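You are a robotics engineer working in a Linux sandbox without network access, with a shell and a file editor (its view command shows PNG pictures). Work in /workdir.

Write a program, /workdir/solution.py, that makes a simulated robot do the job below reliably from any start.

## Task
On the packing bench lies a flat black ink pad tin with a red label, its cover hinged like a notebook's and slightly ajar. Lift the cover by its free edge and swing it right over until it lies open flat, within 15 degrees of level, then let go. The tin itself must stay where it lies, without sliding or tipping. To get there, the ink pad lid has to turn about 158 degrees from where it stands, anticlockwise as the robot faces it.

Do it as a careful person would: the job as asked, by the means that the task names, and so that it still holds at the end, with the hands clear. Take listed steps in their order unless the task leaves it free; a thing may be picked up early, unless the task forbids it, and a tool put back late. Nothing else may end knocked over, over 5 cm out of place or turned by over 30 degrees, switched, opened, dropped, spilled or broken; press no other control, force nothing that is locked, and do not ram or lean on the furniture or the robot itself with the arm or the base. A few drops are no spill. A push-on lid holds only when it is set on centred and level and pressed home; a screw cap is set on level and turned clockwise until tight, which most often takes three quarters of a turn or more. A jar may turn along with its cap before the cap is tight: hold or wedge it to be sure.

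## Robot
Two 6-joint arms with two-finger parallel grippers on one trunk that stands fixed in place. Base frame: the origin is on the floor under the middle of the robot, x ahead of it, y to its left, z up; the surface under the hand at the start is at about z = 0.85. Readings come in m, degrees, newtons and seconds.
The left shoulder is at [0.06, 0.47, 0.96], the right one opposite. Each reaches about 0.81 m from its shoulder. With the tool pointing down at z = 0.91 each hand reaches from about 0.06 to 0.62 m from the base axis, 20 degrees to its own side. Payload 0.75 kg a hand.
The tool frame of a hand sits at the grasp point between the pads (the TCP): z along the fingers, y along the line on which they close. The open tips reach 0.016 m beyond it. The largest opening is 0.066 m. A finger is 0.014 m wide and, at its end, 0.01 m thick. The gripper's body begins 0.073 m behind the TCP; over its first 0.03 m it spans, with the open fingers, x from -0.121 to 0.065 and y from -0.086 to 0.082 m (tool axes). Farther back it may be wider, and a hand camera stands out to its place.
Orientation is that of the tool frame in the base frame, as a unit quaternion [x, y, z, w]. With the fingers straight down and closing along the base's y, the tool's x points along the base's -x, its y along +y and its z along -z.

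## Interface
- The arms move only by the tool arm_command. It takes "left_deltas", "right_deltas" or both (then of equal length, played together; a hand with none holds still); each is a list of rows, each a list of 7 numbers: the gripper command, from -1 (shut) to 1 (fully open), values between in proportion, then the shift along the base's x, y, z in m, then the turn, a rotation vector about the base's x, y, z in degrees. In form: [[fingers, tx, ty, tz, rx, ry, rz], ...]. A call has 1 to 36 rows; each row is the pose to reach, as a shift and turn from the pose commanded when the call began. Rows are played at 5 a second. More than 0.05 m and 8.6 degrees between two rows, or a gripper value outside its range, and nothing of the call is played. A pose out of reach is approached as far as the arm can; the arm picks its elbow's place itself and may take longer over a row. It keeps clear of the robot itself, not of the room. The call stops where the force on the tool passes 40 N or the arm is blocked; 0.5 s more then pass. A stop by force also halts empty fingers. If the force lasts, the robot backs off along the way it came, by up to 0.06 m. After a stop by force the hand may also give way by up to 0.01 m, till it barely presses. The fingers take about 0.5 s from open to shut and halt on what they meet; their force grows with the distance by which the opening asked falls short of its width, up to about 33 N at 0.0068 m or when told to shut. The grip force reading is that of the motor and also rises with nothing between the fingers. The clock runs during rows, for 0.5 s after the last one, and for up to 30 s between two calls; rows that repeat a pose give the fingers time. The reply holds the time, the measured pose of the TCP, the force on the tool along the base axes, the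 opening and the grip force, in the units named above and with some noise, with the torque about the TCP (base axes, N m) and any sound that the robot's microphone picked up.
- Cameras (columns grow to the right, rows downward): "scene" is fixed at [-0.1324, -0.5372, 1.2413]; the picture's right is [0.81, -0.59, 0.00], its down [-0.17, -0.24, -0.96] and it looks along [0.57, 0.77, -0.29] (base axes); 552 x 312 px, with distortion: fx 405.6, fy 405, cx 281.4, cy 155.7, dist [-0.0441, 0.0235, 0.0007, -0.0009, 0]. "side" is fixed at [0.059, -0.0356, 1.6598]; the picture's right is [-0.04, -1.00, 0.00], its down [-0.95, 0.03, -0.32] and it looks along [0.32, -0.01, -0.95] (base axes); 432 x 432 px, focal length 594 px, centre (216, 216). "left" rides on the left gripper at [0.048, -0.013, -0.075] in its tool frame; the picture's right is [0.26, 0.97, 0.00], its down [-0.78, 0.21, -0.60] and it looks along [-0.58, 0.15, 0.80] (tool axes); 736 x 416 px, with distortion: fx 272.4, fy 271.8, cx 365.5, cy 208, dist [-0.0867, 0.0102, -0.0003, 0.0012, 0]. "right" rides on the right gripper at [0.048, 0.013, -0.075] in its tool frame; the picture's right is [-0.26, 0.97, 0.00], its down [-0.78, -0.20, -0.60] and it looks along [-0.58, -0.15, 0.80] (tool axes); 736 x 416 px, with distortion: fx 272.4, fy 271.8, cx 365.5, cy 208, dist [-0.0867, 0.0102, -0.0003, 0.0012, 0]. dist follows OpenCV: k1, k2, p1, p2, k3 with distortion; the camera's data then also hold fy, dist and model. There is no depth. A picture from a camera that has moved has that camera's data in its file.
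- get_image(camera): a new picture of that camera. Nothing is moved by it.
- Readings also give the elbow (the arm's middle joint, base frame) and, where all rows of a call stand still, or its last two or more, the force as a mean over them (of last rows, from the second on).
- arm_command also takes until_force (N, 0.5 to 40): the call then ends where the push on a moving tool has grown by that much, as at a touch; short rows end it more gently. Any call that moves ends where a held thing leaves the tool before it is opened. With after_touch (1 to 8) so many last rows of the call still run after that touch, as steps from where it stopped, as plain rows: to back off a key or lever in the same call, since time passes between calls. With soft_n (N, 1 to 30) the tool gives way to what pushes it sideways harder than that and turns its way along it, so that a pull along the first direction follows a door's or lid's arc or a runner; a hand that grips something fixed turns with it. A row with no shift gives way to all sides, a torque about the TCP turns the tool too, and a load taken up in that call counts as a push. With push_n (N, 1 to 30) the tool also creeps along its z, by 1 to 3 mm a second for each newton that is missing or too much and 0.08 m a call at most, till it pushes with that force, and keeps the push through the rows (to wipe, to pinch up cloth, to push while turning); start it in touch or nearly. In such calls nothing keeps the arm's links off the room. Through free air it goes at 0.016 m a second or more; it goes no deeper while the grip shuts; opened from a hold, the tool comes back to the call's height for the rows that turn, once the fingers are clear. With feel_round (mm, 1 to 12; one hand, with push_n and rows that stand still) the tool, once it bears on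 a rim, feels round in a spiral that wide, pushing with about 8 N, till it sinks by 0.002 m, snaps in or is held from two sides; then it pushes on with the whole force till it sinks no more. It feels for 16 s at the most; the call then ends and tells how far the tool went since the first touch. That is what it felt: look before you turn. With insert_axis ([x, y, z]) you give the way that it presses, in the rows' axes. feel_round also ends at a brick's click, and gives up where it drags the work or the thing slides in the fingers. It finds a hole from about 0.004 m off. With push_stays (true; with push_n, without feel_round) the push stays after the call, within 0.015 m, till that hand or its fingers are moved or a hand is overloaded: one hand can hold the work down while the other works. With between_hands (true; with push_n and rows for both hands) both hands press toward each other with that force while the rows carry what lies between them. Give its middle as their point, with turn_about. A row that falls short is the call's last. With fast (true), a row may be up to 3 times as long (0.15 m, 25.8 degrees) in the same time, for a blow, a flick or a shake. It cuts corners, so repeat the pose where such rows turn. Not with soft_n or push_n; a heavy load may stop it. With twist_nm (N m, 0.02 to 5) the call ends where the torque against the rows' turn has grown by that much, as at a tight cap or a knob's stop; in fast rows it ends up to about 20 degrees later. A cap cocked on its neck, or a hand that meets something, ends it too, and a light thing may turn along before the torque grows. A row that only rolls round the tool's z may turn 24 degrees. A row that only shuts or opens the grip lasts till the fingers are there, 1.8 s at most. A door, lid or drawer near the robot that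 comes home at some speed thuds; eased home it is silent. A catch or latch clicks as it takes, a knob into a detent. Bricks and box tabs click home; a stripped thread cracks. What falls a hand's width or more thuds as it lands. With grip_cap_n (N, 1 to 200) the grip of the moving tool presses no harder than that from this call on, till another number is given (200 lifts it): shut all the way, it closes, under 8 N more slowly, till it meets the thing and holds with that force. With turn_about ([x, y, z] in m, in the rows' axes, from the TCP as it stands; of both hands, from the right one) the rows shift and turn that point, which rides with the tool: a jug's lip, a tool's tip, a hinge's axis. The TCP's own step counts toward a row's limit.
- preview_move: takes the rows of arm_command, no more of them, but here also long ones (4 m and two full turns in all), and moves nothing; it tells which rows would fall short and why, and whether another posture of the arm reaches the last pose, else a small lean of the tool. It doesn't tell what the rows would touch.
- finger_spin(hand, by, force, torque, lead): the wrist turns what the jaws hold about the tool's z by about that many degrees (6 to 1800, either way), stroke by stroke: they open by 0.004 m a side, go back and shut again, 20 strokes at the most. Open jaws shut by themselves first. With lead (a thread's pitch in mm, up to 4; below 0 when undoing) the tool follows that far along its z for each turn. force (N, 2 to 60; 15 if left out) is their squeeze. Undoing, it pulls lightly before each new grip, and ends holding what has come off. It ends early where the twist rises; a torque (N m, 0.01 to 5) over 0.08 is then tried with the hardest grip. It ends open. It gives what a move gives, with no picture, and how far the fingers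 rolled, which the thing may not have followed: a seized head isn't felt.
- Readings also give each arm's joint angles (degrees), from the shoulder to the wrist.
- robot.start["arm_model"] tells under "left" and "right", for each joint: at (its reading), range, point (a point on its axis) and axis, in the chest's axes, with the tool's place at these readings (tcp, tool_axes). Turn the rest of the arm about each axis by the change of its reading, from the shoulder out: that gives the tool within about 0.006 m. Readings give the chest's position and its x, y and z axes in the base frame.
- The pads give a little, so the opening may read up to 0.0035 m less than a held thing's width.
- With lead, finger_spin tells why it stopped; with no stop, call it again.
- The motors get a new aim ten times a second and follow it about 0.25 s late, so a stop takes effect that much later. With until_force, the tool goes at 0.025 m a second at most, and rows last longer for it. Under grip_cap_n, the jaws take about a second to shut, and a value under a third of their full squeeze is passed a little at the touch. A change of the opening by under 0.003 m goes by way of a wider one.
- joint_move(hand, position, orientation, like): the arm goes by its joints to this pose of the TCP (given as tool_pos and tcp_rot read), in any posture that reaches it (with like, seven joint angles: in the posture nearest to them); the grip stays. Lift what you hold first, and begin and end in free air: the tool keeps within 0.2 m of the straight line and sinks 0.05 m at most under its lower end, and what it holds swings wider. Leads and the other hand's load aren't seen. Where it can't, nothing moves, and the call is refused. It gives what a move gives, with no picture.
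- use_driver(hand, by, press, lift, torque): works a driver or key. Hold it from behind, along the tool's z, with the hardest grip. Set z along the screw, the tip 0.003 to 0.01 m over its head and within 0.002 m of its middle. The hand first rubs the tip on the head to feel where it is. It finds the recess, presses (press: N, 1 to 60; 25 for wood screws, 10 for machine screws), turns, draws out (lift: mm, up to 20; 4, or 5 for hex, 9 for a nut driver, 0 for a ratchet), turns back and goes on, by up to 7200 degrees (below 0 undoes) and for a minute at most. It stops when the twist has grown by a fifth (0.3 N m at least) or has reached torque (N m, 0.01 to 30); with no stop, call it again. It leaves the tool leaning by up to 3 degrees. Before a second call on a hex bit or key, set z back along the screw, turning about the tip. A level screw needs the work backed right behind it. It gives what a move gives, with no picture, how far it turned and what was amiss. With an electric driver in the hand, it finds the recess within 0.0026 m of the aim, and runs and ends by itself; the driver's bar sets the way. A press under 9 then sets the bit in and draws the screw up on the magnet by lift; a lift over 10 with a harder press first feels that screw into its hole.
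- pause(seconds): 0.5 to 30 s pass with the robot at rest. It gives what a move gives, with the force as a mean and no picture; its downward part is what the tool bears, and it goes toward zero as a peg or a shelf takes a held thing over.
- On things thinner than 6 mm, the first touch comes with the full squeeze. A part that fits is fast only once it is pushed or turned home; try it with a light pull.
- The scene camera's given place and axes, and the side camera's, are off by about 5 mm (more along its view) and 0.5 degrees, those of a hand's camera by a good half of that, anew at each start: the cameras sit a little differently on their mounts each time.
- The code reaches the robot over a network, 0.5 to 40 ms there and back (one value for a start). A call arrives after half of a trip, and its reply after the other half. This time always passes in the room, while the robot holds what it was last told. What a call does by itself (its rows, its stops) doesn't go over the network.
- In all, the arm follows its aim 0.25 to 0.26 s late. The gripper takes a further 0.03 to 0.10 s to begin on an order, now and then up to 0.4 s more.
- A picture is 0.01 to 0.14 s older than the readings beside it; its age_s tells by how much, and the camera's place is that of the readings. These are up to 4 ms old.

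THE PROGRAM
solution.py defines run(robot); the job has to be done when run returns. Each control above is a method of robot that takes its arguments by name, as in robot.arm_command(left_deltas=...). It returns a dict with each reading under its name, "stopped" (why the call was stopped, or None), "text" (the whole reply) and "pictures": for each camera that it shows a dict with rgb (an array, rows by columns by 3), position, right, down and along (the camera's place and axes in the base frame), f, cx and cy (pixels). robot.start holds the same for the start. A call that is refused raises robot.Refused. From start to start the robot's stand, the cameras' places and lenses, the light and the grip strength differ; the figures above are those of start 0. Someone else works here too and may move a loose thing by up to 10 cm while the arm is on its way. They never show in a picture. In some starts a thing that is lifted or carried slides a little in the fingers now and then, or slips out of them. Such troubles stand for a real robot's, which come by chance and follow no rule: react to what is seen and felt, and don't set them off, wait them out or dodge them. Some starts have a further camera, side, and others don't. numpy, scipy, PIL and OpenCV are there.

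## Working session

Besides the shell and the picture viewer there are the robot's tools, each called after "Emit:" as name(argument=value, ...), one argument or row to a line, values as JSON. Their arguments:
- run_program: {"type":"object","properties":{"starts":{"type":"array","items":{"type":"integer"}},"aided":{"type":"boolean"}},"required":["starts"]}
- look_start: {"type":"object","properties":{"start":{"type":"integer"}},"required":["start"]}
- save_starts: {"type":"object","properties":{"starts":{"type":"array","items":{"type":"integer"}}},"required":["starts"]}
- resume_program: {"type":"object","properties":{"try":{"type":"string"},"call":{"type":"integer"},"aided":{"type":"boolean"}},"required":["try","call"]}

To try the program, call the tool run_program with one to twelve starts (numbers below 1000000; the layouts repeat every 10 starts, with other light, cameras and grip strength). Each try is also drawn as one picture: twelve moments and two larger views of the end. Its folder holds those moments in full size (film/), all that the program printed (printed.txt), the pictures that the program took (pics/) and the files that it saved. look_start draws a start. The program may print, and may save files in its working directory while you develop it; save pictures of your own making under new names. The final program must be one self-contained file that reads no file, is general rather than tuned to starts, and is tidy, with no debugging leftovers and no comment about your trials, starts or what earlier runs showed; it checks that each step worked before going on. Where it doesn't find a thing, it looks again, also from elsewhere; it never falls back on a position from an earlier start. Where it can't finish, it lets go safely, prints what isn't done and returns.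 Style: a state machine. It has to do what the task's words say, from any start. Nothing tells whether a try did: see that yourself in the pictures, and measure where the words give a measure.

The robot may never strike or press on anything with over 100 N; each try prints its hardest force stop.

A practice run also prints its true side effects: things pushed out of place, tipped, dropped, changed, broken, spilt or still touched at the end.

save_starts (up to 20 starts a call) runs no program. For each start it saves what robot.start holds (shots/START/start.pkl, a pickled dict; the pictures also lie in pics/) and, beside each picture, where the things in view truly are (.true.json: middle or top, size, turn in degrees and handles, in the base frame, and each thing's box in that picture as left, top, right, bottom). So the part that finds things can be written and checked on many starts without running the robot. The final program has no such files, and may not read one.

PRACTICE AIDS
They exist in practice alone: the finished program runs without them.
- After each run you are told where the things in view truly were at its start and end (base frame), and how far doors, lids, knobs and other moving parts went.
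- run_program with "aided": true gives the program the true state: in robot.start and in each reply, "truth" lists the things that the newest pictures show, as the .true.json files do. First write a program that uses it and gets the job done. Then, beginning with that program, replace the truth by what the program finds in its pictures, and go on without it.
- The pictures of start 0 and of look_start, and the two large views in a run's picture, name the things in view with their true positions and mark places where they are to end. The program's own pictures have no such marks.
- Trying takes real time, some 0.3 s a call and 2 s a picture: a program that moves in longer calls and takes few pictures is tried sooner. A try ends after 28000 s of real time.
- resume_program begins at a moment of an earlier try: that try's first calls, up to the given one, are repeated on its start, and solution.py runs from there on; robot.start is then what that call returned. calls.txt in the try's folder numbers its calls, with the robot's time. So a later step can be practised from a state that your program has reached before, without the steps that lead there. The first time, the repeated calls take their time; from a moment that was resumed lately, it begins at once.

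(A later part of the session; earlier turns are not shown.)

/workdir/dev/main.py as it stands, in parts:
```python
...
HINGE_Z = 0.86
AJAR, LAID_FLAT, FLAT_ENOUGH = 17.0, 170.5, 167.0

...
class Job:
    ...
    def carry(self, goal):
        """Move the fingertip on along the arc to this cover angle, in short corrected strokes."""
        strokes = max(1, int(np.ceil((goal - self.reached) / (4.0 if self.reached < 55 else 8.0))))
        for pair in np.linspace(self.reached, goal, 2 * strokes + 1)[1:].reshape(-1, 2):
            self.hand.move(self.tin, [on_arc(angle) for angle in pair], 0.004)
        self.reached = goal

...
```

```bash
cd /workdir; for d in runs/008_*; do echo $d; grep -E "TRK" $d/dev.txt | sed -e "s/'tin': //; s/'lid': //" | cut -c1-200; done
```

```text
runs/008_start10
TRK  17.4-> 17.2 q0.99 d11.0 P [358.4 -62.4 862.6] off [ 0.6 -0.2 -0.2 -1.5  1.4 -4.8] rn [   2.2 -141.9   31.5] {17.4, ([0.36, -0.098, 0.857], 0.0, 0)}
TRK  17.2-> 17.2 q0.98 d1.2 P [359.4 -63.  863. ] off [ 0.4 -0.2 -0.2 -1.4  1.4 -5. ] rn [   1.  -124.6   10. ] {17.4, ([0.36, -0.098, 0.857], 0.0, 0)}
TRK  17.2-> 17.2 q0.98 d0.5 P [359.7 -63.4 862.8] off [ 0.3 -0.1 -0.1 -1.4  1.4 -5. ] rn [ -1.7 -95.9  -5.2] {17.4, ([0.36, -0.098, 0.857], 0.0, 0)}
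TRK  17.2-> 17.1 q0.98 d0.2 P [359.9 -63.5 862.8] off [ 0.3 -0.1 -0.1 -1.4  1.3 -5. ] rn [ -1.  -83.4  -5.9] {17.4, ([0.36, -0.098, 0.857], 0.0, 0)}
TRK  17.1-> 17.1 q0.94 d0.4 P [360.  -63.7 862.4] off [ 0.4 -0.1 -0.1 -1.4  1.3 -5. ] rn [ -0.6 -63.2  -3.8] {17.4, ([0.36, -0.098, 0.857], 0.0, 0)}
TRK  30.0-> 29.0 q0.98 d0.3 P [360.1 -63.4 862.5] off [ 0.3 -0.1 -0.1 -1.4  1.3 -5.1] rn [  1.4 -66.5   0.1] {29.4, ([0.36, -0.098, 0.857], 0.0, 0)}
TRK  45.0-> 45.8 q1.00 d0.6 P [360.4 -63.9 862.5] off [ 0.3 -0.1 -0.1 -1.4  1.3 -5.1] rn [  0.6 -69.8   0.9] {46.4, ([0.36, -0.098, 0.857], 0.0, 0)}
TRK  65.0-> 65.1 q0.98 d0.3 P [360.6 -63.6 862.5] off [ 0.3 -0.1 -0.1 -1.4  1.3 -5.1] rn [  0.5 -67.6   3. ] {66.0, ([0.36, -0.098, 0.857], 0.0, 0)}
TRK  90.0-> 90.0 q0.98 d0.5 P [360.7 -63.2 862.1] off [ 0.3 -0.1 -0.1 -1.4  1.3 -5.1] rn [  0.5 -64.8   5.4] {91.1, ([0.36, -0.098, 0.857], 0.0, 0)}
TRK 115.0->113.4 q0.96 d1.3 P [360.3 -61.9 862.3] off [ 0.4 -0.2 -0.2 -1.4  1.3 -5. ] rn [ -1.4 -64.3   5.5] {115.2, ([0.36, -0.097, 0.857], 0.0, 0)}
TRK 140.0->140.6 q1.00 d0.9 P [360.2 -62.8 862.7] off [ 0.4 -0.2 -0.2 -1.4  1.3 -5. ] rn [  0.8 -63.2   4.2] {141.4, ([0.36, -0.097, 0.857], 0.0, 0)}
TRK 160.0->160.6 q1.00 d0.5 P [360.3 -63.1 863.1] off [ 0.4 -0.2 -0.2 -1.4  1.3 -5. ] rn [ -0.7 -63.5   1. ] {161.2, ([0.36, -0.097, 0.857], 0.0, 0)}
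TRK 167.5->170.3 q1.00 d0.2 P [360.  -63.  863.2] off [ 0.4 -0.2 -0.2 -1.4  1.3 -5. ] rn [ -1.1 -61.9  -0.4] {171.2, ([0.36, -0.097, 0.857], 0.0, 0)}
TRK 170.3->172.2 q0.99 d1.7 P [359.8 -61.4 862.6] off [ 0.4 -0.1 -0.1 -1.3  1.2 -5. ] rn [ -48.3   24.8 -120.4] {172.0, ([0.36, -0.097, 0.857], 0.0, 0)}
runs/008_start11
TRK  17.7-> 17.3 q0.99 d7.4 P [355.7  50.6 863.8] off [-0.7 -0.4 -0.4  5.5 -0.   1.1] rn [   0.  -142.    30.1] {17.4, ([0.36, 0.002, 0.857], 0.0, 0)}
TRK  17.3-> 17.2 q0.97 d6.1 P [360.8  47.4 864.5] off [-1.4 -0.4 -0.4  5.7  0.2  0.3] rn [   0.2 -125.7   11.9] {17.4, ([0.36, 0.002, 0.857], 0.0, 0)}
TRK  17.2-> 17.2 q0.99 d1.3 P [361.9  47.1 863.9] off [-1.5 -0.4 -0.4  5.8  0.2  0.3] rn [ -2.  -95.7  -4.5] {17.4, ([0.36, 0.002, 0.857], 0.0, 0)}
TRK  17.2-> 17.2 q0.98 d0.6 P [361.3  46.9 863.8] off [-1.4 -0.4 -0.4  5.8  0.2  0.3] rn [  0.1 -84.3  -5.3] {17.4, ([0.36, 0.002, 0.857], 0.0, 0)}
TRK  17.2-> 17.1 q0.95 d0.3 P [361.4  46.8 863.4] off [-1.4 -0.4 -0.4  5.8  0.2  0.3] rn [  0.3 -64.3  -4.5] {17.4, ([0.36, 0.002, 0.857], 0.0, 0)}
TRK  30.0-> 29.6 q0.97 d0.3 P [361.3  47.1 863.3] off [-1.5 -0.4 -0.4  5.8  0.1  0.3] rn [  0.4 -67.    0.1] {30.1, ([0.36, 0.002, 0.857], 0.0, 0)}
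TRK  45.0-> 46.0 q0.99 d0.5 P [360.9  46.9 863.5] off [-1.5 -0.4 -0.4  5.8  0.2  0.3] rn [  0.2 -69.3   1.1] {46.6, ([0.36, 0.002, 0.857], 0.0, 0)}
TRK  65.0-> 66.0 q0.99 d0.3 P [361.1  46.7 863.4] off [-1.5 -0.4 -0.4  5.8  0.1  0.2] rn [  0.8 -67.9   3. ] {66.5, ([0.36, 0.002, 0.857], 0.0, 0)}
TRK  90.0-> 89.5 q0.99 d1.2 P [360.5  47.2 862.4] off [-1.5 -0.4 -0.4  5.8  0.1  0.2] rn [  0.2 -66.2   5.4] {89.8, ([0.36, 0.003, 0.857], 0.0, 0)}
TRK 115.0->115.1 q0.98 d2.0 P [361.4  45.5 861.9] off [-1.7 -0.3 -0.3  5.8  0.3  0.1] rn [  0.3 -64.6   5.2] {114.8, ([0.36, 0.004, 0.857], 0.0, 0)}
TRK 140.0->140.4 q0.99 d0.2 P [361.3  45.5 861.8] off [-1.7 -0.3 -0.3  5.8  0.2  0.1] rn [ -0.4 -62.5   4.5] {140.5, ([0.36, 0.004, 0.857], 0.0, 0)}
TRK 160.0->161.6 q1.00 d0.1 P [361.4  45.5 861.9] off [-1.6 -0.3 -0.3  5.8  0.2  0.1] rn [ -0.9 -61.7   1.1] {161.9, ([0.36, 0.004, 0.857], 0.0, 0)}
TRK 167.8->167.2 q1.00 d0.2 P [361.4  45.6 862. ] off [-1.6 -0.3 -0.3  5.8  0.2  0.1] rn [  0.7 -63.3   0.2] {167.2, ([0.36, 0.004, 0.857], 0.0, 0)}
TRK 169.5->170.1 q1.00 d0.2 P [361.3  45.4 862. ] off [-1.6 -0.3 -0.3  5.8  0.2  0.1] rn [ -0.1 -62.6  -0.1] {170.2, ([0.36, 0.004, 0.857], 0.0, 0)}
TRK 170.1->171.3 q0.99 d2.1 P [360.1  46.7 860.9] off [-1.6 -0.3 -0.3  5.8  0.2  0. ] rn [ -48.4   21.5 -119.8] {170.7, ([0.36, 0.004, 0.857], 0.0, 0)}
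runs/008_start14
TRK  18.0-> 17.5 q1.00 d3.0 P [374.9  35.  860.6] off [-0.1  0.   0.  -1.8 -2.1 -0.9] rn [   2.6 -142.5   29. ] {17.4, ([0.36, 0.002, 0.857], 0.0, 0)}
TRK  17.5-> 17.3 q1.00 d4.3 P [372.4  38.4 861.1] off [ 0.3  0.1  0.1 -1.8 -2.3 -0.4] rn [   1.  -126.9   11.3] {17.4, ([0.36, 0.002, 0.857], 0.0, 0)}
TRK  17.3-> 17.3 q1.00 d0.4 P [372.5  38.1 861.3] off [ 0.3  0.1  0.1 -1.8 -2.3 -0.4] rn [ -0.8 -95.8  -3.6] {17.4, ([0.36, 0.002, 0.857], 0.0, 0)}
TRK  17.3-> 17.2 q1.00 d0.2 P [372.5  38.2 861.5] off [ 0.3  0.1  0.1 -1.8 -2.3 -0.4] rn [  1.  -82.6  -5.3] {17.4, ([0.36, 0.002, 0.857], 0.0, 0)}
TRK  17.2-> 17.2 q0.99 d0.6 P [372.2  38.5 861. ] off [ 0.3  0.1  0.1 -1.8 -2.3 -0.3] rn [ -0.2 -64.1  -5. ] {17.4, ([0.36, 0.002, 0.857], 0.0, 0)}
TRK  30.0-> 30.0 q1.00 d0.2 P [372.1  38.6 860.8] off [ 0.3  0.1  0.1 -1.8 -2.3 -0.3] rn [  0.  -67.2   0.2] {30.3, ([0.36, 0.002, 0.857], 0.0, 0)}
TRK  45.0-> 45.0 q0.92 d0.6 P [372.6  38.4 861.1] off [ 0.3  0.1  0.1 -1.8 -2.3 -0.3] rn [ -0.8 -69.6   1. ] {45.7, ([0.36, 0.002, 0.857], 0.0, 0)}
TRK  65.0-> 65.6 q0.97 d1.1 P [372.8  38.1 860. ] off [ 0.3  0.1  0.1 -1.8 -2.3 -0.3] rn [  1.2 -68.4   3. ] {65.8, ([0.36, 0.002, 0.857], 0.0, 0)}
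TRK  90.0-> 90.3 q0.93 d0.3 P [372.5  38.2 860. ] off [ 0.3  0.   0.  -1.8 -2.3 -0.3] rn [ -0.9 -64.7   5.3] {90.4, ([0.36, 0.003, 0.857], 0.0, 0)}
TRK 115.0->114.3 q0.96 d0.4 P [372.9  38.1 859.8] off [ 0.3  0.1  0.1 -1.8 -2.3 -0.4] rn [  0.2 -62.8   5.3] {114.7, ([0.36, 0.003, 0.857], 0.0, 0)}
TRK 140.0->140.2 q0.95 d1.8 P [374.   38.9 858.6] off [ 0.4  0.1  0.1 -1.7 -2.4 -0.4] rn [ -1.  -64.2   3.2] {140.5, ([0.36, 0.004, 0.857], 0.0, 0)}
TRK 160.0->161.8 q0.97 d0.4 P [374.1  38.7 858.2] off [ 0.4  0.1  0.1 -1.7 -2.4 -0.4] rn [  1.1 -62.9  -0.4] {162.3, ([0.36, 0.004, 0.857], 0.0, 0)}
TRK 167.9->166.7 q0.97 d0.4 P [373.8  38.8 858.5] off [ 0.4  0.1  0.1 -1.7 -2.4 -0.4] rn [ -0.3 -63.1  -1. ] {167.1, ([0.36, 0.004, 0.857], 0.0, 0)}
TRK 169.4->171.5 q1.00 d2.1 P [372.4  38.  860. ] off [ 0.4  0.1  0.1 -1.7 -2.4 -0.5] rn [  0.8 -63.1  -0.5] {171.6, ([0.36, 0.004, 0.857], 0.0, 0)}
TRK 171.5->172.9 q0.99 d2.2 P [371.   39.6 859.3] off [ 0.4  0.1  0.1 -1.7 -2.4 -0.5] rn [ -51.1   26.9 -117.3] {172.5, ([0.36, 0.004, 0.857], 0.0, 0)}
runs/008_start15
TRK  17.4-> 17.2 q0.98 d4.9 P [373.3 -13.2 864.7] off [ 0.6 -0.3 -0.3 -2.4 -2.5 -1.3] rn [   2.8 -142.5   31.4] {17.4, ([0.36, -0.048, 0.857], 0.0, 0)}
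TRK  17.2-> 17.2 q0.96 d2.1 P [375.2 -14.2 864.6] off [ 0.4 -0.3 -0.3 -2.3 -2.5 -1.6] rn [   0.  -124.3    8.8] {17.4, ([0.36, -0.048, 0.857], 0.0, 0)}
TRK  17.2-> 17.2 q0.99 d0.5 P [375.3 -14.3 864.1] off [ 0.4 -0.2 -0.2 -2.3 -2.6 -1.6] rn [ -1.  -94.8  -5.8] {17.4, ([0.36, -0.048, 0.857], 0.0, 0)}
TRK  17.2-> 17.1 q0.96 d0.1 P [375.3 -14.3 864. ] off [ 0.4 -0.2 -0.2 -2.3 -2.6 -1.6] rn [  0.3 -83.8  -5. ] {17.4, ([0.36, -0.048, 0.857], 0.0, 0)}
TRK  17.1-> 17.1 q0.95 d0.4 P [375.2 -14.4 863.6] off [ 0.4 -0.2 -0.2 -2.3 -2.7 -1.6] rn [ -0.5 -63.9  -3.7] {17.4, ([0.36, -0.048, 0.857], 0.0, 0)}
TRK  30.0-> 30.1 q0.98 d0.7 P [375.9 -14.3 863.7] off [ 0.4 -0.2 -0.2 -2.2 -2.7 -1.6] rn [  0.5 -66.9   0.1] {30.5, ([0.36, -0.048, 0.857], 0.0, 0)}
TRK  45.0-> 45.6 q0.99 d0.6 P [375.8 -14.8 863.4] off [ 0.3 -0.2 -0.2 -2.2 -2.7 -1.6] rn [ -0.3 -68.9   1.2] {46.1, ([0.36, -0.048, 0.857], 0.0, 0)}
TRK  65.0-> 65.6 q0.99 d1.9 P [376.3 -15.9 864.8] off [ 0.3 -0.2 -0.2 -2.2 -2.7 -1.7] rn [  0.  -66.3   3.1] {66.8, ([0.361, -0.049, 0.857], 0.0, 0)}
TRK  90.0-> 88.1 q0.99 d2.0 P [376.2 -14.4 863.6] off [ 0.3 -0.2 -0.2 -2.3 -2.7 -1.6] rn [  1.9 -67.1   5.6] {89.2, ([0.36, -0.048, 0.857], 0.0, 0)}
TRK 115.0->115.0 q0.95 d0.7 P [376.2 -14.9 863.1] off [ 0.3 -0.2 -0.2 -2.3 -2.7 -1.6] rn [  0.6 -64.    5.3] {115.8, ([0.361, -0.047, 0.857], 0.0, 0)}
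TRK 140.0->139.7 q0.99 d0.4 P [376.5 -15.  863.4] off [ 0.3 -0.2 -0.2 -2.3 -2.7 -1.6] rn [ -1.3 -62.3   4.6] {140.2, ([0.361, -0.047, 0.857], 0.0, 0)}
TRK 160.0->161.3 q1.00 d0.4 P [376.4 -14.8 863.7] off [ 0.3 -0.2 -0.2 -2.3 -2.7 -1.6] rn [ -0.2 -61.6   1.1] {161.8, ([0.361, -0.047, 0.857], 0.0, 0)}
TRK 167.7->167.5 q1.00 d0.1 P [376.4 -14.9 863.7] off [ 0.3 -0.2 -0.2 -2.3 -2.7 -1.6] rn [ -0.3 -63.    0.1] {167.9, ([0.361, -0.047, 0.857], 0.0, 0)}
TRK 169.6->168.5 q1.00 d0.3 P [376.5 -15.2 863.9] off [ 0.3 -0.2 -0.2 -2.3 -2.7 -1.6] rn [  0.2 -63.9  -0. ] {168.9, ([0.361, -0.047, 0.857], 0.0, 0)}
TRK 169.9->171.1 q1.00 d0.4 P [376.3 -15.1 863.7] off [ 0.3 -0.2 -0.2 -2.3 -2.7 -1.6] rn [  0.6 -62.3  -0.4] {171.5, ([0.361, -0.047, 0.857], 0.0, 0)}
TRK 171.1->172.5 q0.99 d1.9 P [375.7 -13.6 862.6] off [ 0.3 -0.2 -0.2 -2.2 -2.8 -1.7] rn [ -48.    25.1 -119.3] {172.0, ([0.361, -0.047, 0.857], 0.0, 0)}
runs/008_start16
TRK  17.8-> 17.2 q0.98 d9.5 P [357.  -55.4 864.6] off [ 0.4 -0.3 -0.3  0.7  1.2 -2.9] rn [   0.9 -141.9   31.4] {17.4, ([0.36, -0.098, 0.857], 0.0, 0)}
TRK  17.2-> 17.1 q0.96 d3.5 P [360.1 -57.1 864.4] off [ 0.1 -0.2 -0.2  0.9  1.1 -3.3] rn [  -0.8 -124.9   10.6] {17.4, ([0.36, -0.098, 0.857], 0.0, 0)}
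TRK  17.1-> 17.2 q0.98 d0.8 P [359.7 -56.6 864. ] off [ 0.2 -0.2 -0.2  0.9  1.1 -3.1] rn [  0.  -96.4  -5.8] {17.4, ([0.36, -0.098, 0.857], 0.0, 0)}
TRK  17.2-> 17.1 q0.95 d0.4 P [359.4 -56.4 863.8] off [ 0.2 -0.2 -0.2  0.9  1.1 -3.1] rn [  0.3 -83.5  -5.5] {17.4, ([0.36, -0.098, 0.857], 0.0, 0)}
TRK  17.1-> 17.1 q0.94 d0.5 P [359.1 -56.2 863.6] off [ 0.2 -0.2 -0.2  0.9  1.1 -3.1] rn [ -0.1 -63.9  -3.8] {17.4, ([0.36, -0.098, 0.857], 0.0, 0)}
TRK  30.0-> 30.0 q0.98 d0.7 P [359.6 -56.4 863.2] off [ 0.2 -0.2 -0.2  0.9  1.  -3.2] rn [  0.9 -66.4   0.1] {30.4, ([0.36, -0.098, 0.857], 0.0, 0)}
TRK  45.0-> 45.5 q0.97 d0.7 P [359.  -56.8 863.2] off [ 0.2 -0.2 -0.2  0.9  1.  -3.2] rn [  0.7 -69.5   0.9] {46.0, ([0.36, -0.098, 0.857], 0.0, 0)}
TRK  65.0-> 65.0 q0.99 d0.2 P [359.  -57.  863.1] off [ 0.1 -0.2 -0.2  0.9  1.  -3.2] rn [  0.6 -67.5   3. ] {65.7, ([0.36, -0.099, 0.857], 0.0, 0)}
TRK  90.0-> 90.0 q0.99 d0.8 P [358.6 -57.  862.4] off [ 0.1 -0.2 -0.2  0.9  1.  -3.2] rn [ -0.3 -65.    5.4] {90.5, ([0.36, -0.098, 0.857], 0.0, 0)}
TRK 115.0->114.8 q0.96 d1.6 P [359.  -58.3 861.5] off [ 0.  -0.2 -0.2  0.9  1.1 -3.3] rn [ -0.6 -63.3   5.3] {115.0, ([0.36, -0.098, 0.857], 0.0, 0)}
TRK 140.0->140.0 q1.00 d0.4 P [359.1 -58.4 861.2] off [ 0.  -0.2 -0.2  0.9  1.1 -3.4] rn [ -0.9 -62.8   4.6] {140.2, ([0.36, -0.098, 0.857], 0.0, 0)}
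TRK 160.0->160.5 q1.00 d0.4 P [359.  -58.  861.3] off [ 0.  -0.2 -0.2  0.9  1.1 -3.4] rn [  1.4 -63.4   1.3] {160.8, ([0.36, -0.098, 0.857], 0.0, 0)}
TRK 167.5->167.8 q1.00 d0.5 P [358.8 -58.5 861.5] off [ 0.  -0.2 -0.2  0.9  1.1 -3.4] rn [ -0.8 -63.5   0.3] {168.0, ([0.36, -0.098, 0.857], 0.0, 0)}
TRK 169.7->170.9 q1.00 d0.6 P [359.  -58.4 860.9] off [ 0.1 -0.2 -0.2  0.9  1.1 -3.4] rn [ -0.4 -61.3  -0.2] {171.6, ([0.36, -0.098, 0.857], 0.0, 0)}
TRK 170.9->173.1 q1.00 d2.3 P [357.2 -56.9 860.9] off [ 0.1 -0.1 -0.1  1.   1.  -3.5] rn [ -49.4   28.  -118.4] {172.2, ([0.36, -0.098, 0.857], 0.0, 0)}
runs/008_start9
TRK  17.7-> 17.2 q0.98 d6.2 P [366.4 -57.2 864.5] off [-1.2 -0.4 -0.4  4.1 -0.3  1.6] rn [   0.3 -142.3   29.7] {17.4, ([0.36, -0.098, 0.857], 0.0, 0)}
TRK  17.2-> 17.2 q0.96 d1.6 P [367.8 -57.5 865.1] off [-1.3 -0.4 -0.4  4.2 -0.2  1.4] rn [   0.1 -124.8    9. ] {17.4, ([0.36, -0.098, 0.857], 0.0, 0)}
TRK  17.2-> 17.2 q0.98 d0.2 P [367.8 -57.3 865. ] off [-1.3 -0.4 -0.4  4.2 -0.2  1.5] rn [ -1.7 -95.5  -5.9] {17.4, ([0.36, -0.098, 0.857], 0.0, 0)}
TRK  17.2-> 17.2 q0.95 d0.3 P [367.5 -57.3 865.1] off [-1.3 -0.4 -0.4  4.2 -0.2  1.5] rn [  0.4 -83.6  -6.3] {17.4, ([0.36, -0.098, 0.857], 0.0, 0)}
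TRK  17.2-> 17.1 q0.95 d0.1 P [367.5 -57.2 865.1] off [-1.3 -0.4 -0.4  4.2 -0.2  1.5] rn [ -0.5 -63.5  -4.7] {17.4, ([0.36, -0.098, 0.857], 0.0, 0)}
TRK  30.0-> 30.5 q1.00 d0.5 P [367.5 -57.3 864.6] off [-1.3 -0.4 -0.4  4.2 -0.2  1.5] rn [  0.7 -67.    0.2] {30.9, ([0.36, -0.098, 0.857], 0.0, 0)}
TRK  45.0-> 45.3 q0.98 d0.7 P [366.9 -57.4 864.9] off [-1.3 -0.4 -0.4  4.2 -0.2  1.5] rn [ -0.2 -68.8   1.2] {45.9, ([0.36, -0.099, 0.857], 0.0, 0)}
TRK  65.0-> 66.8 q0.99 d1.3 P [367.1 -58.5 865.5] off [-1.3 -0.5 -0.5  4.2 -0.2  1.5] rn [  0.3 -67.7   2.8] {67.6, ([0.36, -0.099, 0.857], 0.0, 0)}
TRK  90.0-> 89.0 q0.99 d1.0 P [366.9 -57.7 864.9] off [-1.3 -0.5 -0.5  4.2 -0.2  1.5] rn [  0.2 -66.    5.6] {90.1, ([0.36, -0.099, 0.857], 0.0, 0)}
TRK 115.0->114.8 q0.98 d0.6 P [366.9 -57.8 864.3] off [-1.3 -0.5 -0.5  4.2 -0.2  1.5] rn [  0.3 -64.9   5.3] {115.6, ([0.36, -0.098, 0.857], 0.0, 0)}
TRK 140.0->140.4 q1.00 d0.4 P [366.7 -58.2 864.4] off [-1.3 -0.5 -0.5  4.3 -0.2  1.4] rn [  0.7 -63.1   4.4] {140.9, ([0.36, -0.098, 0.857], 0.0, 0)}
TRK 160.0->160.4 q1.00 d0.3 P [367.  -58.1 864.5] off [-1.2 -0.4 -0.4  4.3 -0.3  1.4] rn [ -0.4 -63.5   1.1] {161.0, ([0.36, -0.098, 0.857], 0.0, 0)}
TRK 167.5->168.5 q1.00 d0.6 P [366.7 -58.4 864.8] off [-1.2 -0.4 -0.4  4.3 -0.3  1.4] rn [  0.5 -62.5   0. ] {169.0, ([0.36, -0.098, 0.857], 0.0, 0)}
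TRK 169.9->170.9 q1.00 d0.4 P [367.  -58.3 864.6] off [-1.2 -0.4 -0.4  4.3 -0.3  1.4] rn [ -0.5 -61.9  -0.3] {171.4, ([0.36, -0.098, 0.857], 0.0, 0)}
TRK 170.9->172.2 q0.99 d3.0 P [365.1 -57.1 862.5] off [-1.2 -0.4 -0.4  4.4 -0.3  1.3] rn [ -47.2   24.9 -120.6] {171.9, ([0.36, -0.098, 0.857], 0.0, 0)}
```

```bash
cd /workdir/dev; sed -i 's/17.0, 170.5, 167.0/17.0, 169.5, 167.0/; s/(4.0 if self.reached < 55 else 8.0)/(4.0 if self.reached < 55 else 13.0)/' main.py; cat main.py wrap.py > ../solution.py
```

```text
(no output)
```

Emit:
run_program(
  starts=[21,24,27,31,34,37,22,25,28,23],
  aided=true,
)

```text
start 21: the program ran to its end; ended at 61 s after 56 calls; force stops 0; side effects: none; picture: runs/009_start21/film.png
truly, at the start (base frame, m): ink pad lid middle [0.36, 0.002, 0.877], turned to 17.4 degrees (shut 0.0, open 175.0); pink tampon box middle [0.555, 0.26, 0.9], turned -87.0 degrees; pink tampon box middle [0.57, 0.1, 0.9], turned -99.0 degrees; red ink pad middle [0.36, 0.002, 0.857], turned 0.0 degrees; yellow pad pack middle [0.69, 0.24, 0.904], turned -95.0 degrees; scale power switch middle [0.489, -0.262, 0.872], turned to -9.0 degrees (shut -9.0, open 9.0); yellow pad pack middle [0.64, 0.42, 0.904], turned -76.0 degrees; blue liner pack middle [0.71, 0.06, 0.891], turned -86.0 degrees; bench scale middle [0.575, -0.32, 0.859], turned -90.0 degrees
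truly, at the end (base frame, m): ink pad lid middle [0.361, 0.077, 0.859], turned to 173.1 degrees (shut 0.0, open 175.0); red ink pad middle [0.36, 0.003, 0.857], turned -1.0 degrees; pink tampon box middle [0.57, 0.1, 0.9], turned -99.0 degrees; scale power switch middle [0.489, -0.262, 0.872], turned to -9.0 degrees (shut -9.0, open 9.0); pink tampon box middle [0.555, 0.26, 0.9], turned -87.0 degrees; yellow pad pack middle [0.64, 0.42, 0.904], turned -76.0 degrees; blue liner pack middle [0.71, 0.06, 0.891], turned -86.0 degrees
truly, parts that move: ink pad lid turns from 0 (shut) to 175 (open) degrees: 17.4 at the start, 17.4 to 173.1 on the way, 173.1 at the end; scale power switch turns from -9 (shut) to 9 (open) degrees: -9 at the start, -9 to -9 on the way, -9 at the end
Done: the cover lies open, 6 degrees from level.
max slide 1.0 yaw 1.0 tilt 0
mount [-2.8  0.2  2.3 -2.3 -1.8  2. ] 1.0 cpu 4.971134256

start 24: the program ran to its end; ended at 59 s after 56 calls; force stops 0; side effects: none; picture: runs/009_start24/film.png
truly, at the start (base frame, m): ink pad lid middle [0.36, 0.002, 0.877], turned to 17.4 degrees (shut 0.0, open 175.0); red ink pad middle [0.36, 0.002, 0.857], turned 0.0 degrees; pink tampon box middle [0.555, 0.26, 0.9], turned -87.0 degrees; scale power switch middle [0.489, -0.262, 0.872], turned to -9.0 degrees (shut -9.0, open 9.0); pink tampon box middle [0.57, 0.1, 0.9], turned -99.0 degrees; bench scale tare button middle [0.489, -0.375, 0.869], slid to -0.0 (shut 0.0, open 0.002); yellow pad pack middle [0.69, 0.24, 0.904], turned -95.0 degrees; bench scale middle [0.575, -0.32, 0.859], turned -90.0 degrees; yellow pad pack middle [0.64, 0.42, 0.904], turned -76.0 degrees; blue liner pack middle [0.71, 0.06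, 0.891], turned -86.0 degrees
truly, at the end (base frame, m): ink pad lid middle [0.36, 0.078, 0.86], turned to 172.6 degrees (shut 0.0, open 175.0); red ink pad middle [0.36, 0.003, 0.857], turned 0.0 degrees; pink tampon box middle [0.57, 0.1, 0.9], turned -99.0 degrees; scale power switch middle [0.489, -0.262, 0.872], turned to -9.0 degrees (shut -9.0, open 9.0); pink tampon box middle [0.555, 0.26, 0.9], turned -87.0 degrees; yellow pad pack middle [0.64, 0.42, 0.904], turned -76.0 degrees; blue liner pack middle [0.71, 0.06, 0.891], turned -86.0 degrees; bench scale tare button middle [0.489, -0.375, 0.869], slid to -0.0 (shut 0.0, open 0.002)
truly, parts that move: ink pad lid turns from 0 (shut) to 175 (open) degrees: 17.4 at the start, 17.4 to 172.6 on the way, 172.6 at the end; scale power switch turns from -9 (shut) to 9 (open) degrees: -9 at the start, -9 to -9 on the way, -9 at the end; bench scale tare button slides from 0 (shut) to 2 (open) mm: -0 at the start, -0 to -0 on the way, -0 at the end
Done: the cover lies open, 7 degrees from level.
max slide 1.0 yaw 0.0 tilt 0
mount [-2.4  4.2 -0.2 -4.2 -1.5  0.6] 1.0 cpu 4.747263624

start 27: the program ran to its end; ended at 60 s after 54 calls; force stops 0; side effects: none; picture: runs/009_start27/film.png
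truly, at the start (base frame, m): ink pad lid middle [0.36, 0.002, 0.877], turned to 17.4 degrees (shut 0.0, open 175.0); red ink pad middle [0.36, 0.002, 0.857], turned 0.0 degrees; pink tampon box middle [0.555, 0.26, 0.9], turned -87.0 degrees; pink tampon box middle [0.57, 0.1, 0.9], turned -99.0 degrees; scale power switch middle [0.489, -0.262, 0.872], turned to -9.0 degrees (shut -9.0, open 9.0); yellow pad pack middle [0.69, 0.24, 0.904], turned -95.0 degrees; yellow pad pack middle [0.64, 0.42, 0.904], turned -76.0 degrees; bench scale middle [0.575, -0.32, 0.859], turned -90.0 degrees; blue liner pack middle [0.71, 0.06, 0.891], turned -86.0 degrees
truly, at the end (base frame, m): ink pad lid middle [0.36, 0.077, 0.86], turned to 171.8 degrees (shut 0.0, open 175.0); red ink pad middle [0.36, 0.003, 0.857], turned 0.0 degrees; pink tampon box middle [0.57, 0.1, 0.9], turned -99.0 degrees; scale power switch middle [0.489, -0.262, 0.872], turned to -9.0 degrees (shut -9.0, open 9.0); pink tampon box middle [0.555, 0.26, 0.9], turned -87.0 degrees; yellow pad pack middle [0.64, 0.42, 0.904], turned -76.0 degrees; blue liner pack middle [0.71, 0.06, 0.891], turned -86.0 degrees; bench scale middle [0.575, -0.32, 0.859], turned -90.0 degrees
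truly, parts that move: ink pad lid turns from 0 (shut) to 175 (open) degrees: 17.4 at the start, 17.4 to 171.8 on the way, 171.8 at the end; scale power switch turns from -9 (shut) to 9 (open) degrees: -9 at the start, -9 to -9 on the way, -9 at the end
Done: the cover lies open, 7 degrees from level.
max slide 1.0 yaw 0.0 tilt 0
mount [-3.8  1.3 -1.7  0.1 -2.8 -0.1] 1.0 cpu 5.2992916480000005

start 31: the program ran to its end; ended at 61 s after 57 calls; force stops 0; side effects: none; picture: runs/009_start31/film.png
truly, at the start (base frame, m): ink pad lid middle [0.36, 0.002, 0.877], turned to 17.4 degrees (shut 0.0, open 175.0); red ink pad middle [0.36, 0.002, 0.857], turned 0.0 degrees; pink tampon box middle [0.555, 0.26, 0.9], turned -87.0 degrees; pink tampon box middle [0.57, 0.1, 0.9], turned -99.0 degrees; scale power switch middle [0.489, -0.262, 0.872], turned to -9.0 degrees (shut -9.0, open 9.0); bench scale tare button middle [0.489, -0.375, 0.869], slid to -0.0 (shut 0.0, open 0.002); yellow pad pack middle [0.69, 0.24, 0.904], turned -95.0 degrees; bench scale middle [0.575, -0.32, 0.859], turned -90.0 degrees
truly, at the end (base frame, m): ink pad lid middle [0.36, 0.077, 0.86], turned to 172.1 degrees (shut 0.0, open 175.0); red ink pad middle [0.36, 0.002, 0.857], turned 0.0 degrees; pink tampon box middle [0.57, 0.1, 0.9], turned -99.0 degrees; scale power switch middle [0.489, -0.262, 0.872], turned to -9.0 degrees (shut -9.0, open 9.0); pink tampon box middle [0.555, 0.26, 0.9], turned -87.0 degrees; yellow pad pack middle [0.64, 0.42, 0.904], turned -76.0 degrees; blue liner pack middle [0.71, 0.06, 0.891], turned -86.0 degrees; bench scale middle [0.575, -0.32, 0.859], turned -90.0 degrees
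truly, parts that move: ink pad lid turns from 0 (shut) to 175 (open) degrees: 17.4 at the start, 17.4 to 172.1 on the way, 172.1 at the end; scale power switch turns from -9 (shut) to 9 (open) degrees: -9 at the start, -9 to -9 on the way, -9 at the end; bench scale tare button slides from 0 (shut) to 2 (open) mm: -0 at the start, -0 to -0 on the way, -0 at the end
Done: the cover lies open, 8 degrees from level.
max slide 1.0 yaw 0.0 tilt 0
mount [-1.2 -0.9 -6.   1.2 -2.5  1.9] 1.0 cpu 6.258749336

start 34: the program ran to its end; ended at 59 s after 54 calls; force stops 0; side effects: none; picture: runs/009_start34/film.png
truly, at the start (base frame, m): ink pad lid middle [0.36, 0.002, 0.877], turned to 17.4 degrees (shut 0.0, open 175.0); pink tampon box middle [0.555, 0.26, 0.9], turned -87.0 degrees; red ink pad middle [0.36, 0.002, 0.857], turned 0.0 degrees; pink tampon box middle [0.57, 0.1, 0.9], turned -99.0 degrees; yellow pad pack middle [0.69, 0.24, 0.904], turned -95.0 degrees; yellow pad pack middle [0.64, 0.42, 0.904], turned -76.0 degrees; scale power switch middle [0.489, -0.262, 0.872], turned to -9.0 degrees (shut -9.0, open 9.0); blue liner pack middle [0.71, 0.06, 0.891], turned -86.0 degrees; bench scale middle [0.575, -0.32, 0.859], turned -90.0 degrees
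truly, at the end (base frame, m): ink pad lid middle [0.36, 0.076, 0.862], turned to 169.5 degrees (shut 0.0, open 175.0); red ink pad middle [0.361, 0.002, 0.857], turned 0.0 degrees; pink tampon box middle [0.57, 0.1, 0.9], turned -99.0 degrees; scale power switch middle [0.489, -0.262, 0.872], turned to -9.0 degrees (shut -9.0, open 9.0); pink tampon box middle [0.555, 0.26, 0.9], turned -87.0 degrees; yellow pad pack middle [0.64, 0.42, 0.904], turned -76.0 degrees; blue liner pack middle [0.71, 0.06, 0.891], turned -86.0 degrees; bench scale middle [0.575, -0.32, 0.859], turned -90.0 degrees
truly, parts that move: ink pad lid turns from 0 (shut) to 175 (open) degrees: 17.4 at the start, 17.4 to 169.5 on the way, 169.5 at the end; scale power switch turns from -9 (shut) to 9 (open) degrees: -9 at the start, -9 to -9 on the way, -9 at the end; bench scale tare button slides from 0 (shut) to 2 (open) mm: -0 at the start, -0 to -0 on the way, -0 at the end
Done: the cover lies open, 10 degrees from level.
max slide 1.4142135623730956 yaw 0.0 tilt 0
mount [-3.5  2.8  5.6 -1.2  0.1 -0.2] 1.0 cpu 5.609811094

start 37: the program ran to its end; ended at 60 s after 54 calls; force stops 0; side effects: none; picture: runs/009_start37/film.png
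truly, at the start (base frame, m): ink pad lid middle [0.36, 0.002, 0.877], turned to 17.4 degrees (shut 0.0, open 175.0); red ink pad middle [0.36, 0.002, 0.857], turned 0.0 degrees; pink tampon box middle [0.555, 0.26, 0.9], turned -87.0 degrees; scale power switch middle [0.489, -0.262, 0.872], turned to -9.0 degrees (shut -9.0, open 9.0); pink tampon box middle [0.57, 0.1, 0.9], turned -99.0 degrees; yellow pad pack middle [0.69, 0.24, 0.904], turned -95.0 degrees; bench scale middle [0.575, -0.32, 0.859], turned -90.0 degrees; yellow pad pack middle [0.64, 0.42, 0.904], turned -76.0 degrees; blue liner pack middle [0.71, 0.06, 0.891], turned -86.0 degrees
truly, at the end (base frame, m): ink pad lid middle [0.36, 0.077, 0.861], turned to 171.2 degrees (shut 0.0, open 175.0); red ink pad middle [0.36, 0.002, 0.857], turned 0.0 degrees; pink tampon box middle [0.57, 0.1, 0.9], turned -99.0 degrees; scale power switch middle [0.489, -0.262, 0.872], turned to -9.0 degrees (shut -9.0, open 9.0); pink tampon box middle [0.555, 0.26, 0.9], turned -87.0 degrees; yellow pad pack middle [0.64, 0.42, 0.904], turned -76.0 degrees; blue liner pack middle [0.71, 0.06, 0.891], turned -86.0 degrees; bench scale middle [0.575, -0.32, 0.859], turned -90.0 degrees
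truly, parts that move: ink pad lid turns from 0 (shut) to 175 (open) degrees: 17.4 at the start, 17.4 to 171.2 on the way, 171.2 at the end; scale power switch turns from -9 (shut) to 9 (open) degrees: -9 at the start, -9 to -9 on the way, -9 at the end
Done: the cover lies open, 8 degrees from level.
max slide 1.0 yaw 0.0 tilt 0
mount [-4.5 -2.   0.2  0.8 -4.2  1.3] 1.0 cpu 5.374680234

start 22: the program ran to its end; ended at 59 s after 54 calls; force stops 0; side effects: none; picture: runs/009_start22/film.png
truly, at the start (base frame, m): ink pad lid middle [0.36, -0.048, 0.877], turned to 17.4 degrees (shut 0.0, open 175.0); red ink pad middle [0.36, -0.048, 0.857], turned 0.0 degrees; pink tampon box middle [0.555, 0.21, 0.9], turned -87.0 degrees; pink tampon box middle [0.57, 0.05, 0.9], turned -99.0 degrees; bench scale middle [0.575, -0.37, 0.859], turned -90.0 degrees; yellow pad pack middle [0.69, 0.19, 0.904], turned -95.0 degrees; yellow pad pack middle [0.64, 0.37, 0.904], turned -76.0 degrees; blue liner pack middle [0.71, 0.01, 0.891], turned -86.0 degrees
truly, at the end (base frame, m): ink pad lid middle [0.36, 0.027, 0.861], turned to 170.9 degrees (shut 0.0, open 175.0); red ink pad middle [0.36, -0.047, 0.857], turned 0.0 degrees; pink tampon box middle [0.57, 0.05, 0.9], turned -99.0 degrees; scale power switch middle [0.489, -0.312, 0.872], turned to -9.0 degrees (shut -9.0, open 9.0); pink tampon box middle [0.555, 0.21, 0.9], turned -87.0 degrees; yellow pad pack middle [0.64, 0.37, 0.904], turned -76.0 degrees; blue liner pack middle [0.71, 0.01, 0.891], turned -86.0 degrees; bench scale middle [0.575, -0.37, 0.859], turned -90.0 degrees
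truly, parts that move: ink pad lid turns from 0 (shut) to 175 (open) degrees: 17.4 at the start, 17.4 to 170.9 on the way, 170.9 at the end; scale power switch turns from -9 (shut) to 9 (open) degrees: -9 at the start, -9 to -9 on the way, -9 at the end
Done: the cover lies open, 8 degrees from level.
max slide 1.0000000000000009 yaw 0.0 tilt 0
mount [-2.4  0.9 -3.5 -1.5 -1.2  3.6] 1.0 cpu 5.548516414

start 25: the program ran to its end; ended at 61 s after 56 calls; force stops 0; side effects: none; picture: runs/009_start25/film.png
truly, at the start (base frame, m): ink pad lid middle [0.36, -0.048, 0.877], turned to 17.4 degrees (shut 0.0, open 175.0); red ink pad middle [0.36, -0.048, 0.857], turned 0.0 degrees; scale power switch middle [0.489, -0.312, 0.872], turned to -9.0 degrees (shut -9.0, open 9.0); pink tampon box middle [0.57, 0.05, 0.9], turned -99.0 degrees; pink tampon box middle [0.555, 0.21, 0.9], turned -87.0 degrees; bench scale tare button middle [0.489, -0.425, 0.869], slid to -0.0 (shut 0.0, open 0.002); bench scale middle [0.575, -0.37, 0.859], turned -90.0 degrees; blue liner pack middle [0.71, 0.01, 0.891], turned -86.0 degrees
truly, at the end (base frame, m): ink pad lid middle [0.361, 0.027, 0.86], turned to 172.2 degrees (shut 0.0, open 175.0); red ink pad middle [0.361, -0.048, 0.857], turned 0.0 degrees; pink tampon box middle [0.57, 0.05, 0.9], turned -99.0 degrees; scale power switch middle [0.489, -0.312, 0.872], turned to -9.0 degrees (shut -9.0, open 9.0); pink tampon box middle [0.555, 0.21, 0.9], turned -87.0 degrees; yellow pad pack middle [0.64, 0.37, 0.904], turned -76.0 degrees; blue liner pack middle [0.71, 0.01, 0.891], turned -86.0 degrees; bench scale tare button middle [0.489, -0.425, 0.869], slid to -0.0 (shut 0.0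, open 0.002); bench scale middle [0.575, -0.37, 0.859], turned -90.0 degrees
truly, parts that move: ink pad lid turns from 0 (shut) to 175 (open) degrees: 17.4 at the start, 17.4 to 172.2 on the way, 172.2 at the end; scale power switch turns from -9 (shut) to 9 (open) degrees: -9 at the start, -9 to -9 on the way, -9 at the end; bench scale tare button slides from 0 (shut) to 2 (open) mm: -0 at the start, -0 to -0 on the way, -0 at the end
Done: the cover lies open, 7 degrees from level.
max slide 1.4142135623730963 yaw 0.0 tilt 0
mount [-2.9 -0.3  0.9  0.7  0.   2.6] 1.0 cpu 4.671565168000001

start 28: the program ran to its end; ended at 60 s after 54 calls; force stops 0; side effects: none; picture: runs/009_start28/film.png
truly, at the start (base frame, m): ink pad lid middle [0.36, -0.048, 0.877], turned to 17.4 degrees (shut 0.0, open 175.0); red ink pad middle [0.36, -0.048, 0.857], turned 0.0 degrees; pink tampon box middle [0.555, 0.21, 0.9], turned -87.0 degrees; pink tampon box middle [0.57, 0.05, 0.9], turned -99.0 degrees
truly, at the end (base frame, m): ink pad lid middle [0.361, 0.028, 0.861], turned to 171.0 degrees (shut 0.0, open 175.0); red ink pad middle [0.36, -0.047, 0.857], turned 0.0 degrees; pink tampon box middle [0.57, 0.05, 0.9], turned -99.0 degrees; scale power switch middle [0.489, -0.312, 0.872], turned to -9.0 degrees (shut -9.0, open 9.0); pink tampon box middle [0.555, 0.21, 0.9], turned -87.0 degrees; yellow pad pack middle [0.64, 0.37, 0.904], turned -76.0 degrees; blue liner pack middle [0.71, 0.01, 0.891], turned -86.0 degrees; bench scale middle [0.575, -0.37, 0.859], turned -90.0 degrees
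truly, parts that move: ink pad lid turns from 0 (shut) to 175 (open) degrees: 17.4 at the start, 17.4 to 171 on the way, 171 at the end; scale power switch turns from -9 (shut) to 9 (open) degrees: -9 at the start, -9 to -9 on the way, -9 at the end
Done: the cover lies open, 8 degrees from level.
max slide 1.0000000000000009 yaw 0.0 tilt 0
mount [-2.3  1.8 -1.8 -1.6 -1.1  0.9] 1.0 cpu 5.45317502

start 23: the program ran to its end; ended at 60 s after 54 calls; force stops 0; side effects: none; picture: runs/009_start23/film.png
truly, at the start (base frame, m): ink pad lid middle [0.36, -0.098, 0.877], turned to 17.4 degrees (shut 0.0, open 175.0); red ink pad middle [0.36, -0.098, 0.857], turned 0.0 degrees; pink tampon box middle [0.555, 0.16, 0.9], turned -87.0 degrees; pink tampon box middle [0.57, 0.0, 0.9], turned -99.0 degrees; scale power switch middle [0.489, -0.362, 0.872], turned to -9.0 degrees (shut -9.0, open 9.0); bench scale middle [0.575, -0.42, 0.859], turned -90.0 degrees
truly, at the end (base frame, m): ink pad lid middle [0.36, -0.023, 0.861], turned to 171.2 degrees (shut 0.0, open 175.0); red ink pad middle [0.36, -0.098, 0.857], turned 0.0 degrees; pink tampon box middle [0.57, 0.0, 0.9], turned -99.0 degrees; scale power switch middle [0.489, -0.362, 0.872], turned to -9.0 degrees (shut -9.0, open 9.0); pink tampon box middle [0.555, 0.16, 0.9], turned -87.0 degrees; yellow pad pack middle [0.64, 0.32, 0.904], turned -76.0 degrees; blue liner pack middle [0.71, -0.04, 0.891], turned -86.0 degrees; bench scale middle [0.575, -0.42, 0.859], turned -90.0 degrees
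truly, parts that move: ink pad lid turns from 0 (shut) to 175 (open) degrees: 17.4 at the start, 17.4 to 171.2 on the way, 171.2 at the end; scale power switch turns from -9 (shut) to 9 (open) degrees: -9 at the start, -9 to -9 on the way, -9 at the end
Done: the cover lies open, 8 degrees from level.
max slide 1.0000000000000009 yaw 0.0 tilt 0
mount [-5.7 -0.4  0.5  1.8 -0.9 -2.2] 1.0 cpu 5.300657219
```

```bash
cd /workdir; for d in runs/009_*; do echo $d $(grep -E "TRK" $d/dev.txt | tail -5 | sed -E "s/TRK +([0-9.]+)-> *([0-9.]+) q([0-9.]+).*'lid': ([0-9.]+).*/[\1>\2 t\4]/"); done; tail -9 runs/009_start21/dev.txt | cut -c1-180;  tail -9 runs/009_start24/dev.txt | cut -c1-180; grep -h TRK runs/009_*/dev.txt | sed -E "s/.* q([0-9.]+) .*/\1/" | sort | head -5
```

```text
runs/009_start21 [160.0>161.8 t162.1] [167.2>167.2 t167.4] [168.8>168.1 t168.2] [169.1>172.8 t173.1] [172.8>174.1 t173.1]
runs/009_start22 [140.0>141.1 t141.5] [160.0>160.6 t160.9] [166.8>167.5 t168.0] [168.9>170.2 t170.5] [170.2>171.7 t170.9]
runs/009_start23 [140.0>141.0 t141.4] [160.0>161.5 t161.8] [167.1>166.0 t166.3] [168.5>170.4 t170.8] [170.4>172.0 t171.2]
runs/009_start24 [160.0>161.8 t162.2] [167.2>166.6 t166.9] [168.6>168.4 t168.7] [169.2>171.6 t172.0] [171.6>173.3 t172.6]
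runs/009_start25 [160.0>161.6 t161.8] [167.1>166.8 t167.1] [168.7>167.0 t167.1] [168.8>171.8 t172.0] [171.8>173.0 t172.2]
runs/009_start27 [140.0>140.1 t140.5] [160.0>160.9 t161.3] [166.9>167.0 t167.2] [168.7>171.4 t171.7] [171.4>172.6 t171.8]
runs/009_start28 [140.0>140.1 t140.6] [160.0>161.1 t161.3] [167.0>166.8 t166.9] [168.7>170.6 t170.9] [170.6>171.5 t171.0]
runs/009_start31 [160.0>161.2 t161.5] [167.0>167.6 t167.9] [168.9>167.7 t167.9] [169.0>171.3 t171.5] [171.3>172.3 t172.1]
runs/009_start34 [140.0>138.5 t139.1] [160.0>161.5 t162.2] [167.1>168.5 t168.9] [169.2>169.1 t169.5] [169.1>169.6 t169.5]
runs/009_start37 [140.0>139.0 t139.6] [160.0>161.7 t162.1] [167.2>165.7 t166.2] [168.4>170.6 t171.1] [170.6>171.6 t171.2]
TRK 168.8->168.1 q1.00 d0.4 P [362.2  44.9 864. ] off [-1.7 -0.4 -0.4  5.9  0.2 -0.2] rn [  2.7 -63.2   0. ] {'lid': 168.2, 'tin': ([0.36, 0.003, 0.857], -1.0, 0)}
   mv [ 0.  61.2 11.7] err [-1.7 -0.4 -3.8] sag [-0.1  0.  -2.4 -0.4  1.6  0.3] lead [ 0.1 -0.4  0.1 -0.  -0.  -0. ]
TRK 169.1->172.8 q1.00 d0.4 P [362.   45.  863.7] off [-1.7 -0.4 -0.4  6.   0.2 -0.2] rn [ -1.6 -61.4  -0.5] {'lid': 173.1, 'tin': ([0.36, 0.003, 0.857], -1.0, 0)}
   mv [-1.6 58.9 28.1] err [ 2.5 -1.2 -4.5] sag [ 0.  -0.5 -1.8 -0.2  1.1  0.2] lead [-0.1 -0.9 -0.2 -0.  -0.1  0. ]
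   mv [-50. -40. 110.] err [0.  1.6 4.6] sag [ 0.  -0.5 -1.6 -0.2  1.   0.1] lead [ 0.1 -0.9  0.4  0.  -0.1 -0. ]
TRK 172.8->174.1 q1.00 d3.0 P [360.2  47.2 862.7] off [-1.6 -0.4 -0.4  6.   0.1 -0.3] rn [ -48.5   28.2 -118.7] {'lid': 173.1, 'tin': ([0.36, 0.003, 0.857], -1.0, 0)}
Done: the cover lies open, 6 degrees from level.
max slide 1.0 yaw 1.0 tilt 0
mount [-2.8  0.2  2.3 -2.3 -1.8  2. ] 1.0 cpu 4.971134256
TRK 168.6->168.4 q1.00 d0.2 P [370.5  40.3 864.1] off [ 0.6 -0.1 -0.1 -1.5 -2.6 -0.3] rn [ -0.2 -62.6   0.1] {'lid': 168.7, 'tin': ([0.36, 0.003, 0.857], 0.0, 0)}
   mv [ 0.  61.2 11.5] err [-0.9 -0.1 -2.3] sag [-0.3  0.1 -1.8 -0.   1.3 -0.2] lead [ 0.2  0.9  0.1 -0.1  0.   0. ]
TRK 169.2->171.6 q1.00 d0.3 P [370.4  40.4 863.8] off [ 0.6 -0.1 -0.1 -1.5 -2.6 -0.3] rn [ -0.8 -61.9  -0.4] {'lid': 172.0, 'tin': ([0.36, 0.003, 0.857], 0.0, 0)}
   mv [-0.8 59.2 29.4] err [ 1.  -1.  -5.9] sag [-0.1 -0.4 -1.6 -0.   1.1 -0.4] lead [-0.1 -0.9 -0.3 -0.1 -0.   0. ]
   mv [-50. -40. 110.] err [1.8 2.  2.6] sag [-0.2 -0.5 -1.2  0.1  0.9 -0.4] lead [ 0.1 -0.9  0.4  0.1 -0.1 -0. ]
TRK 171.6->173.3 q0.98 d1.8 P [370.1  42.1 863.4] off [ 0.6 -0.1 -0.1 -1.5 -2.6 -0.3] rn [ -48.    26.  -116.7] {'lid': 172.6, 'tin': ([0.36, 0.003, 0.857], 0.0, 0)}
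Done: the cover lies open, 7 degrees from level.
max slide 1.0 yaw 0.0 tilt 0
mount [-2.4  4.2 -0.2 -4.2 -1.5  0.6] 1.0 cpu 4.747263624
0.88
0.92
0.93
0.93
0.93
```

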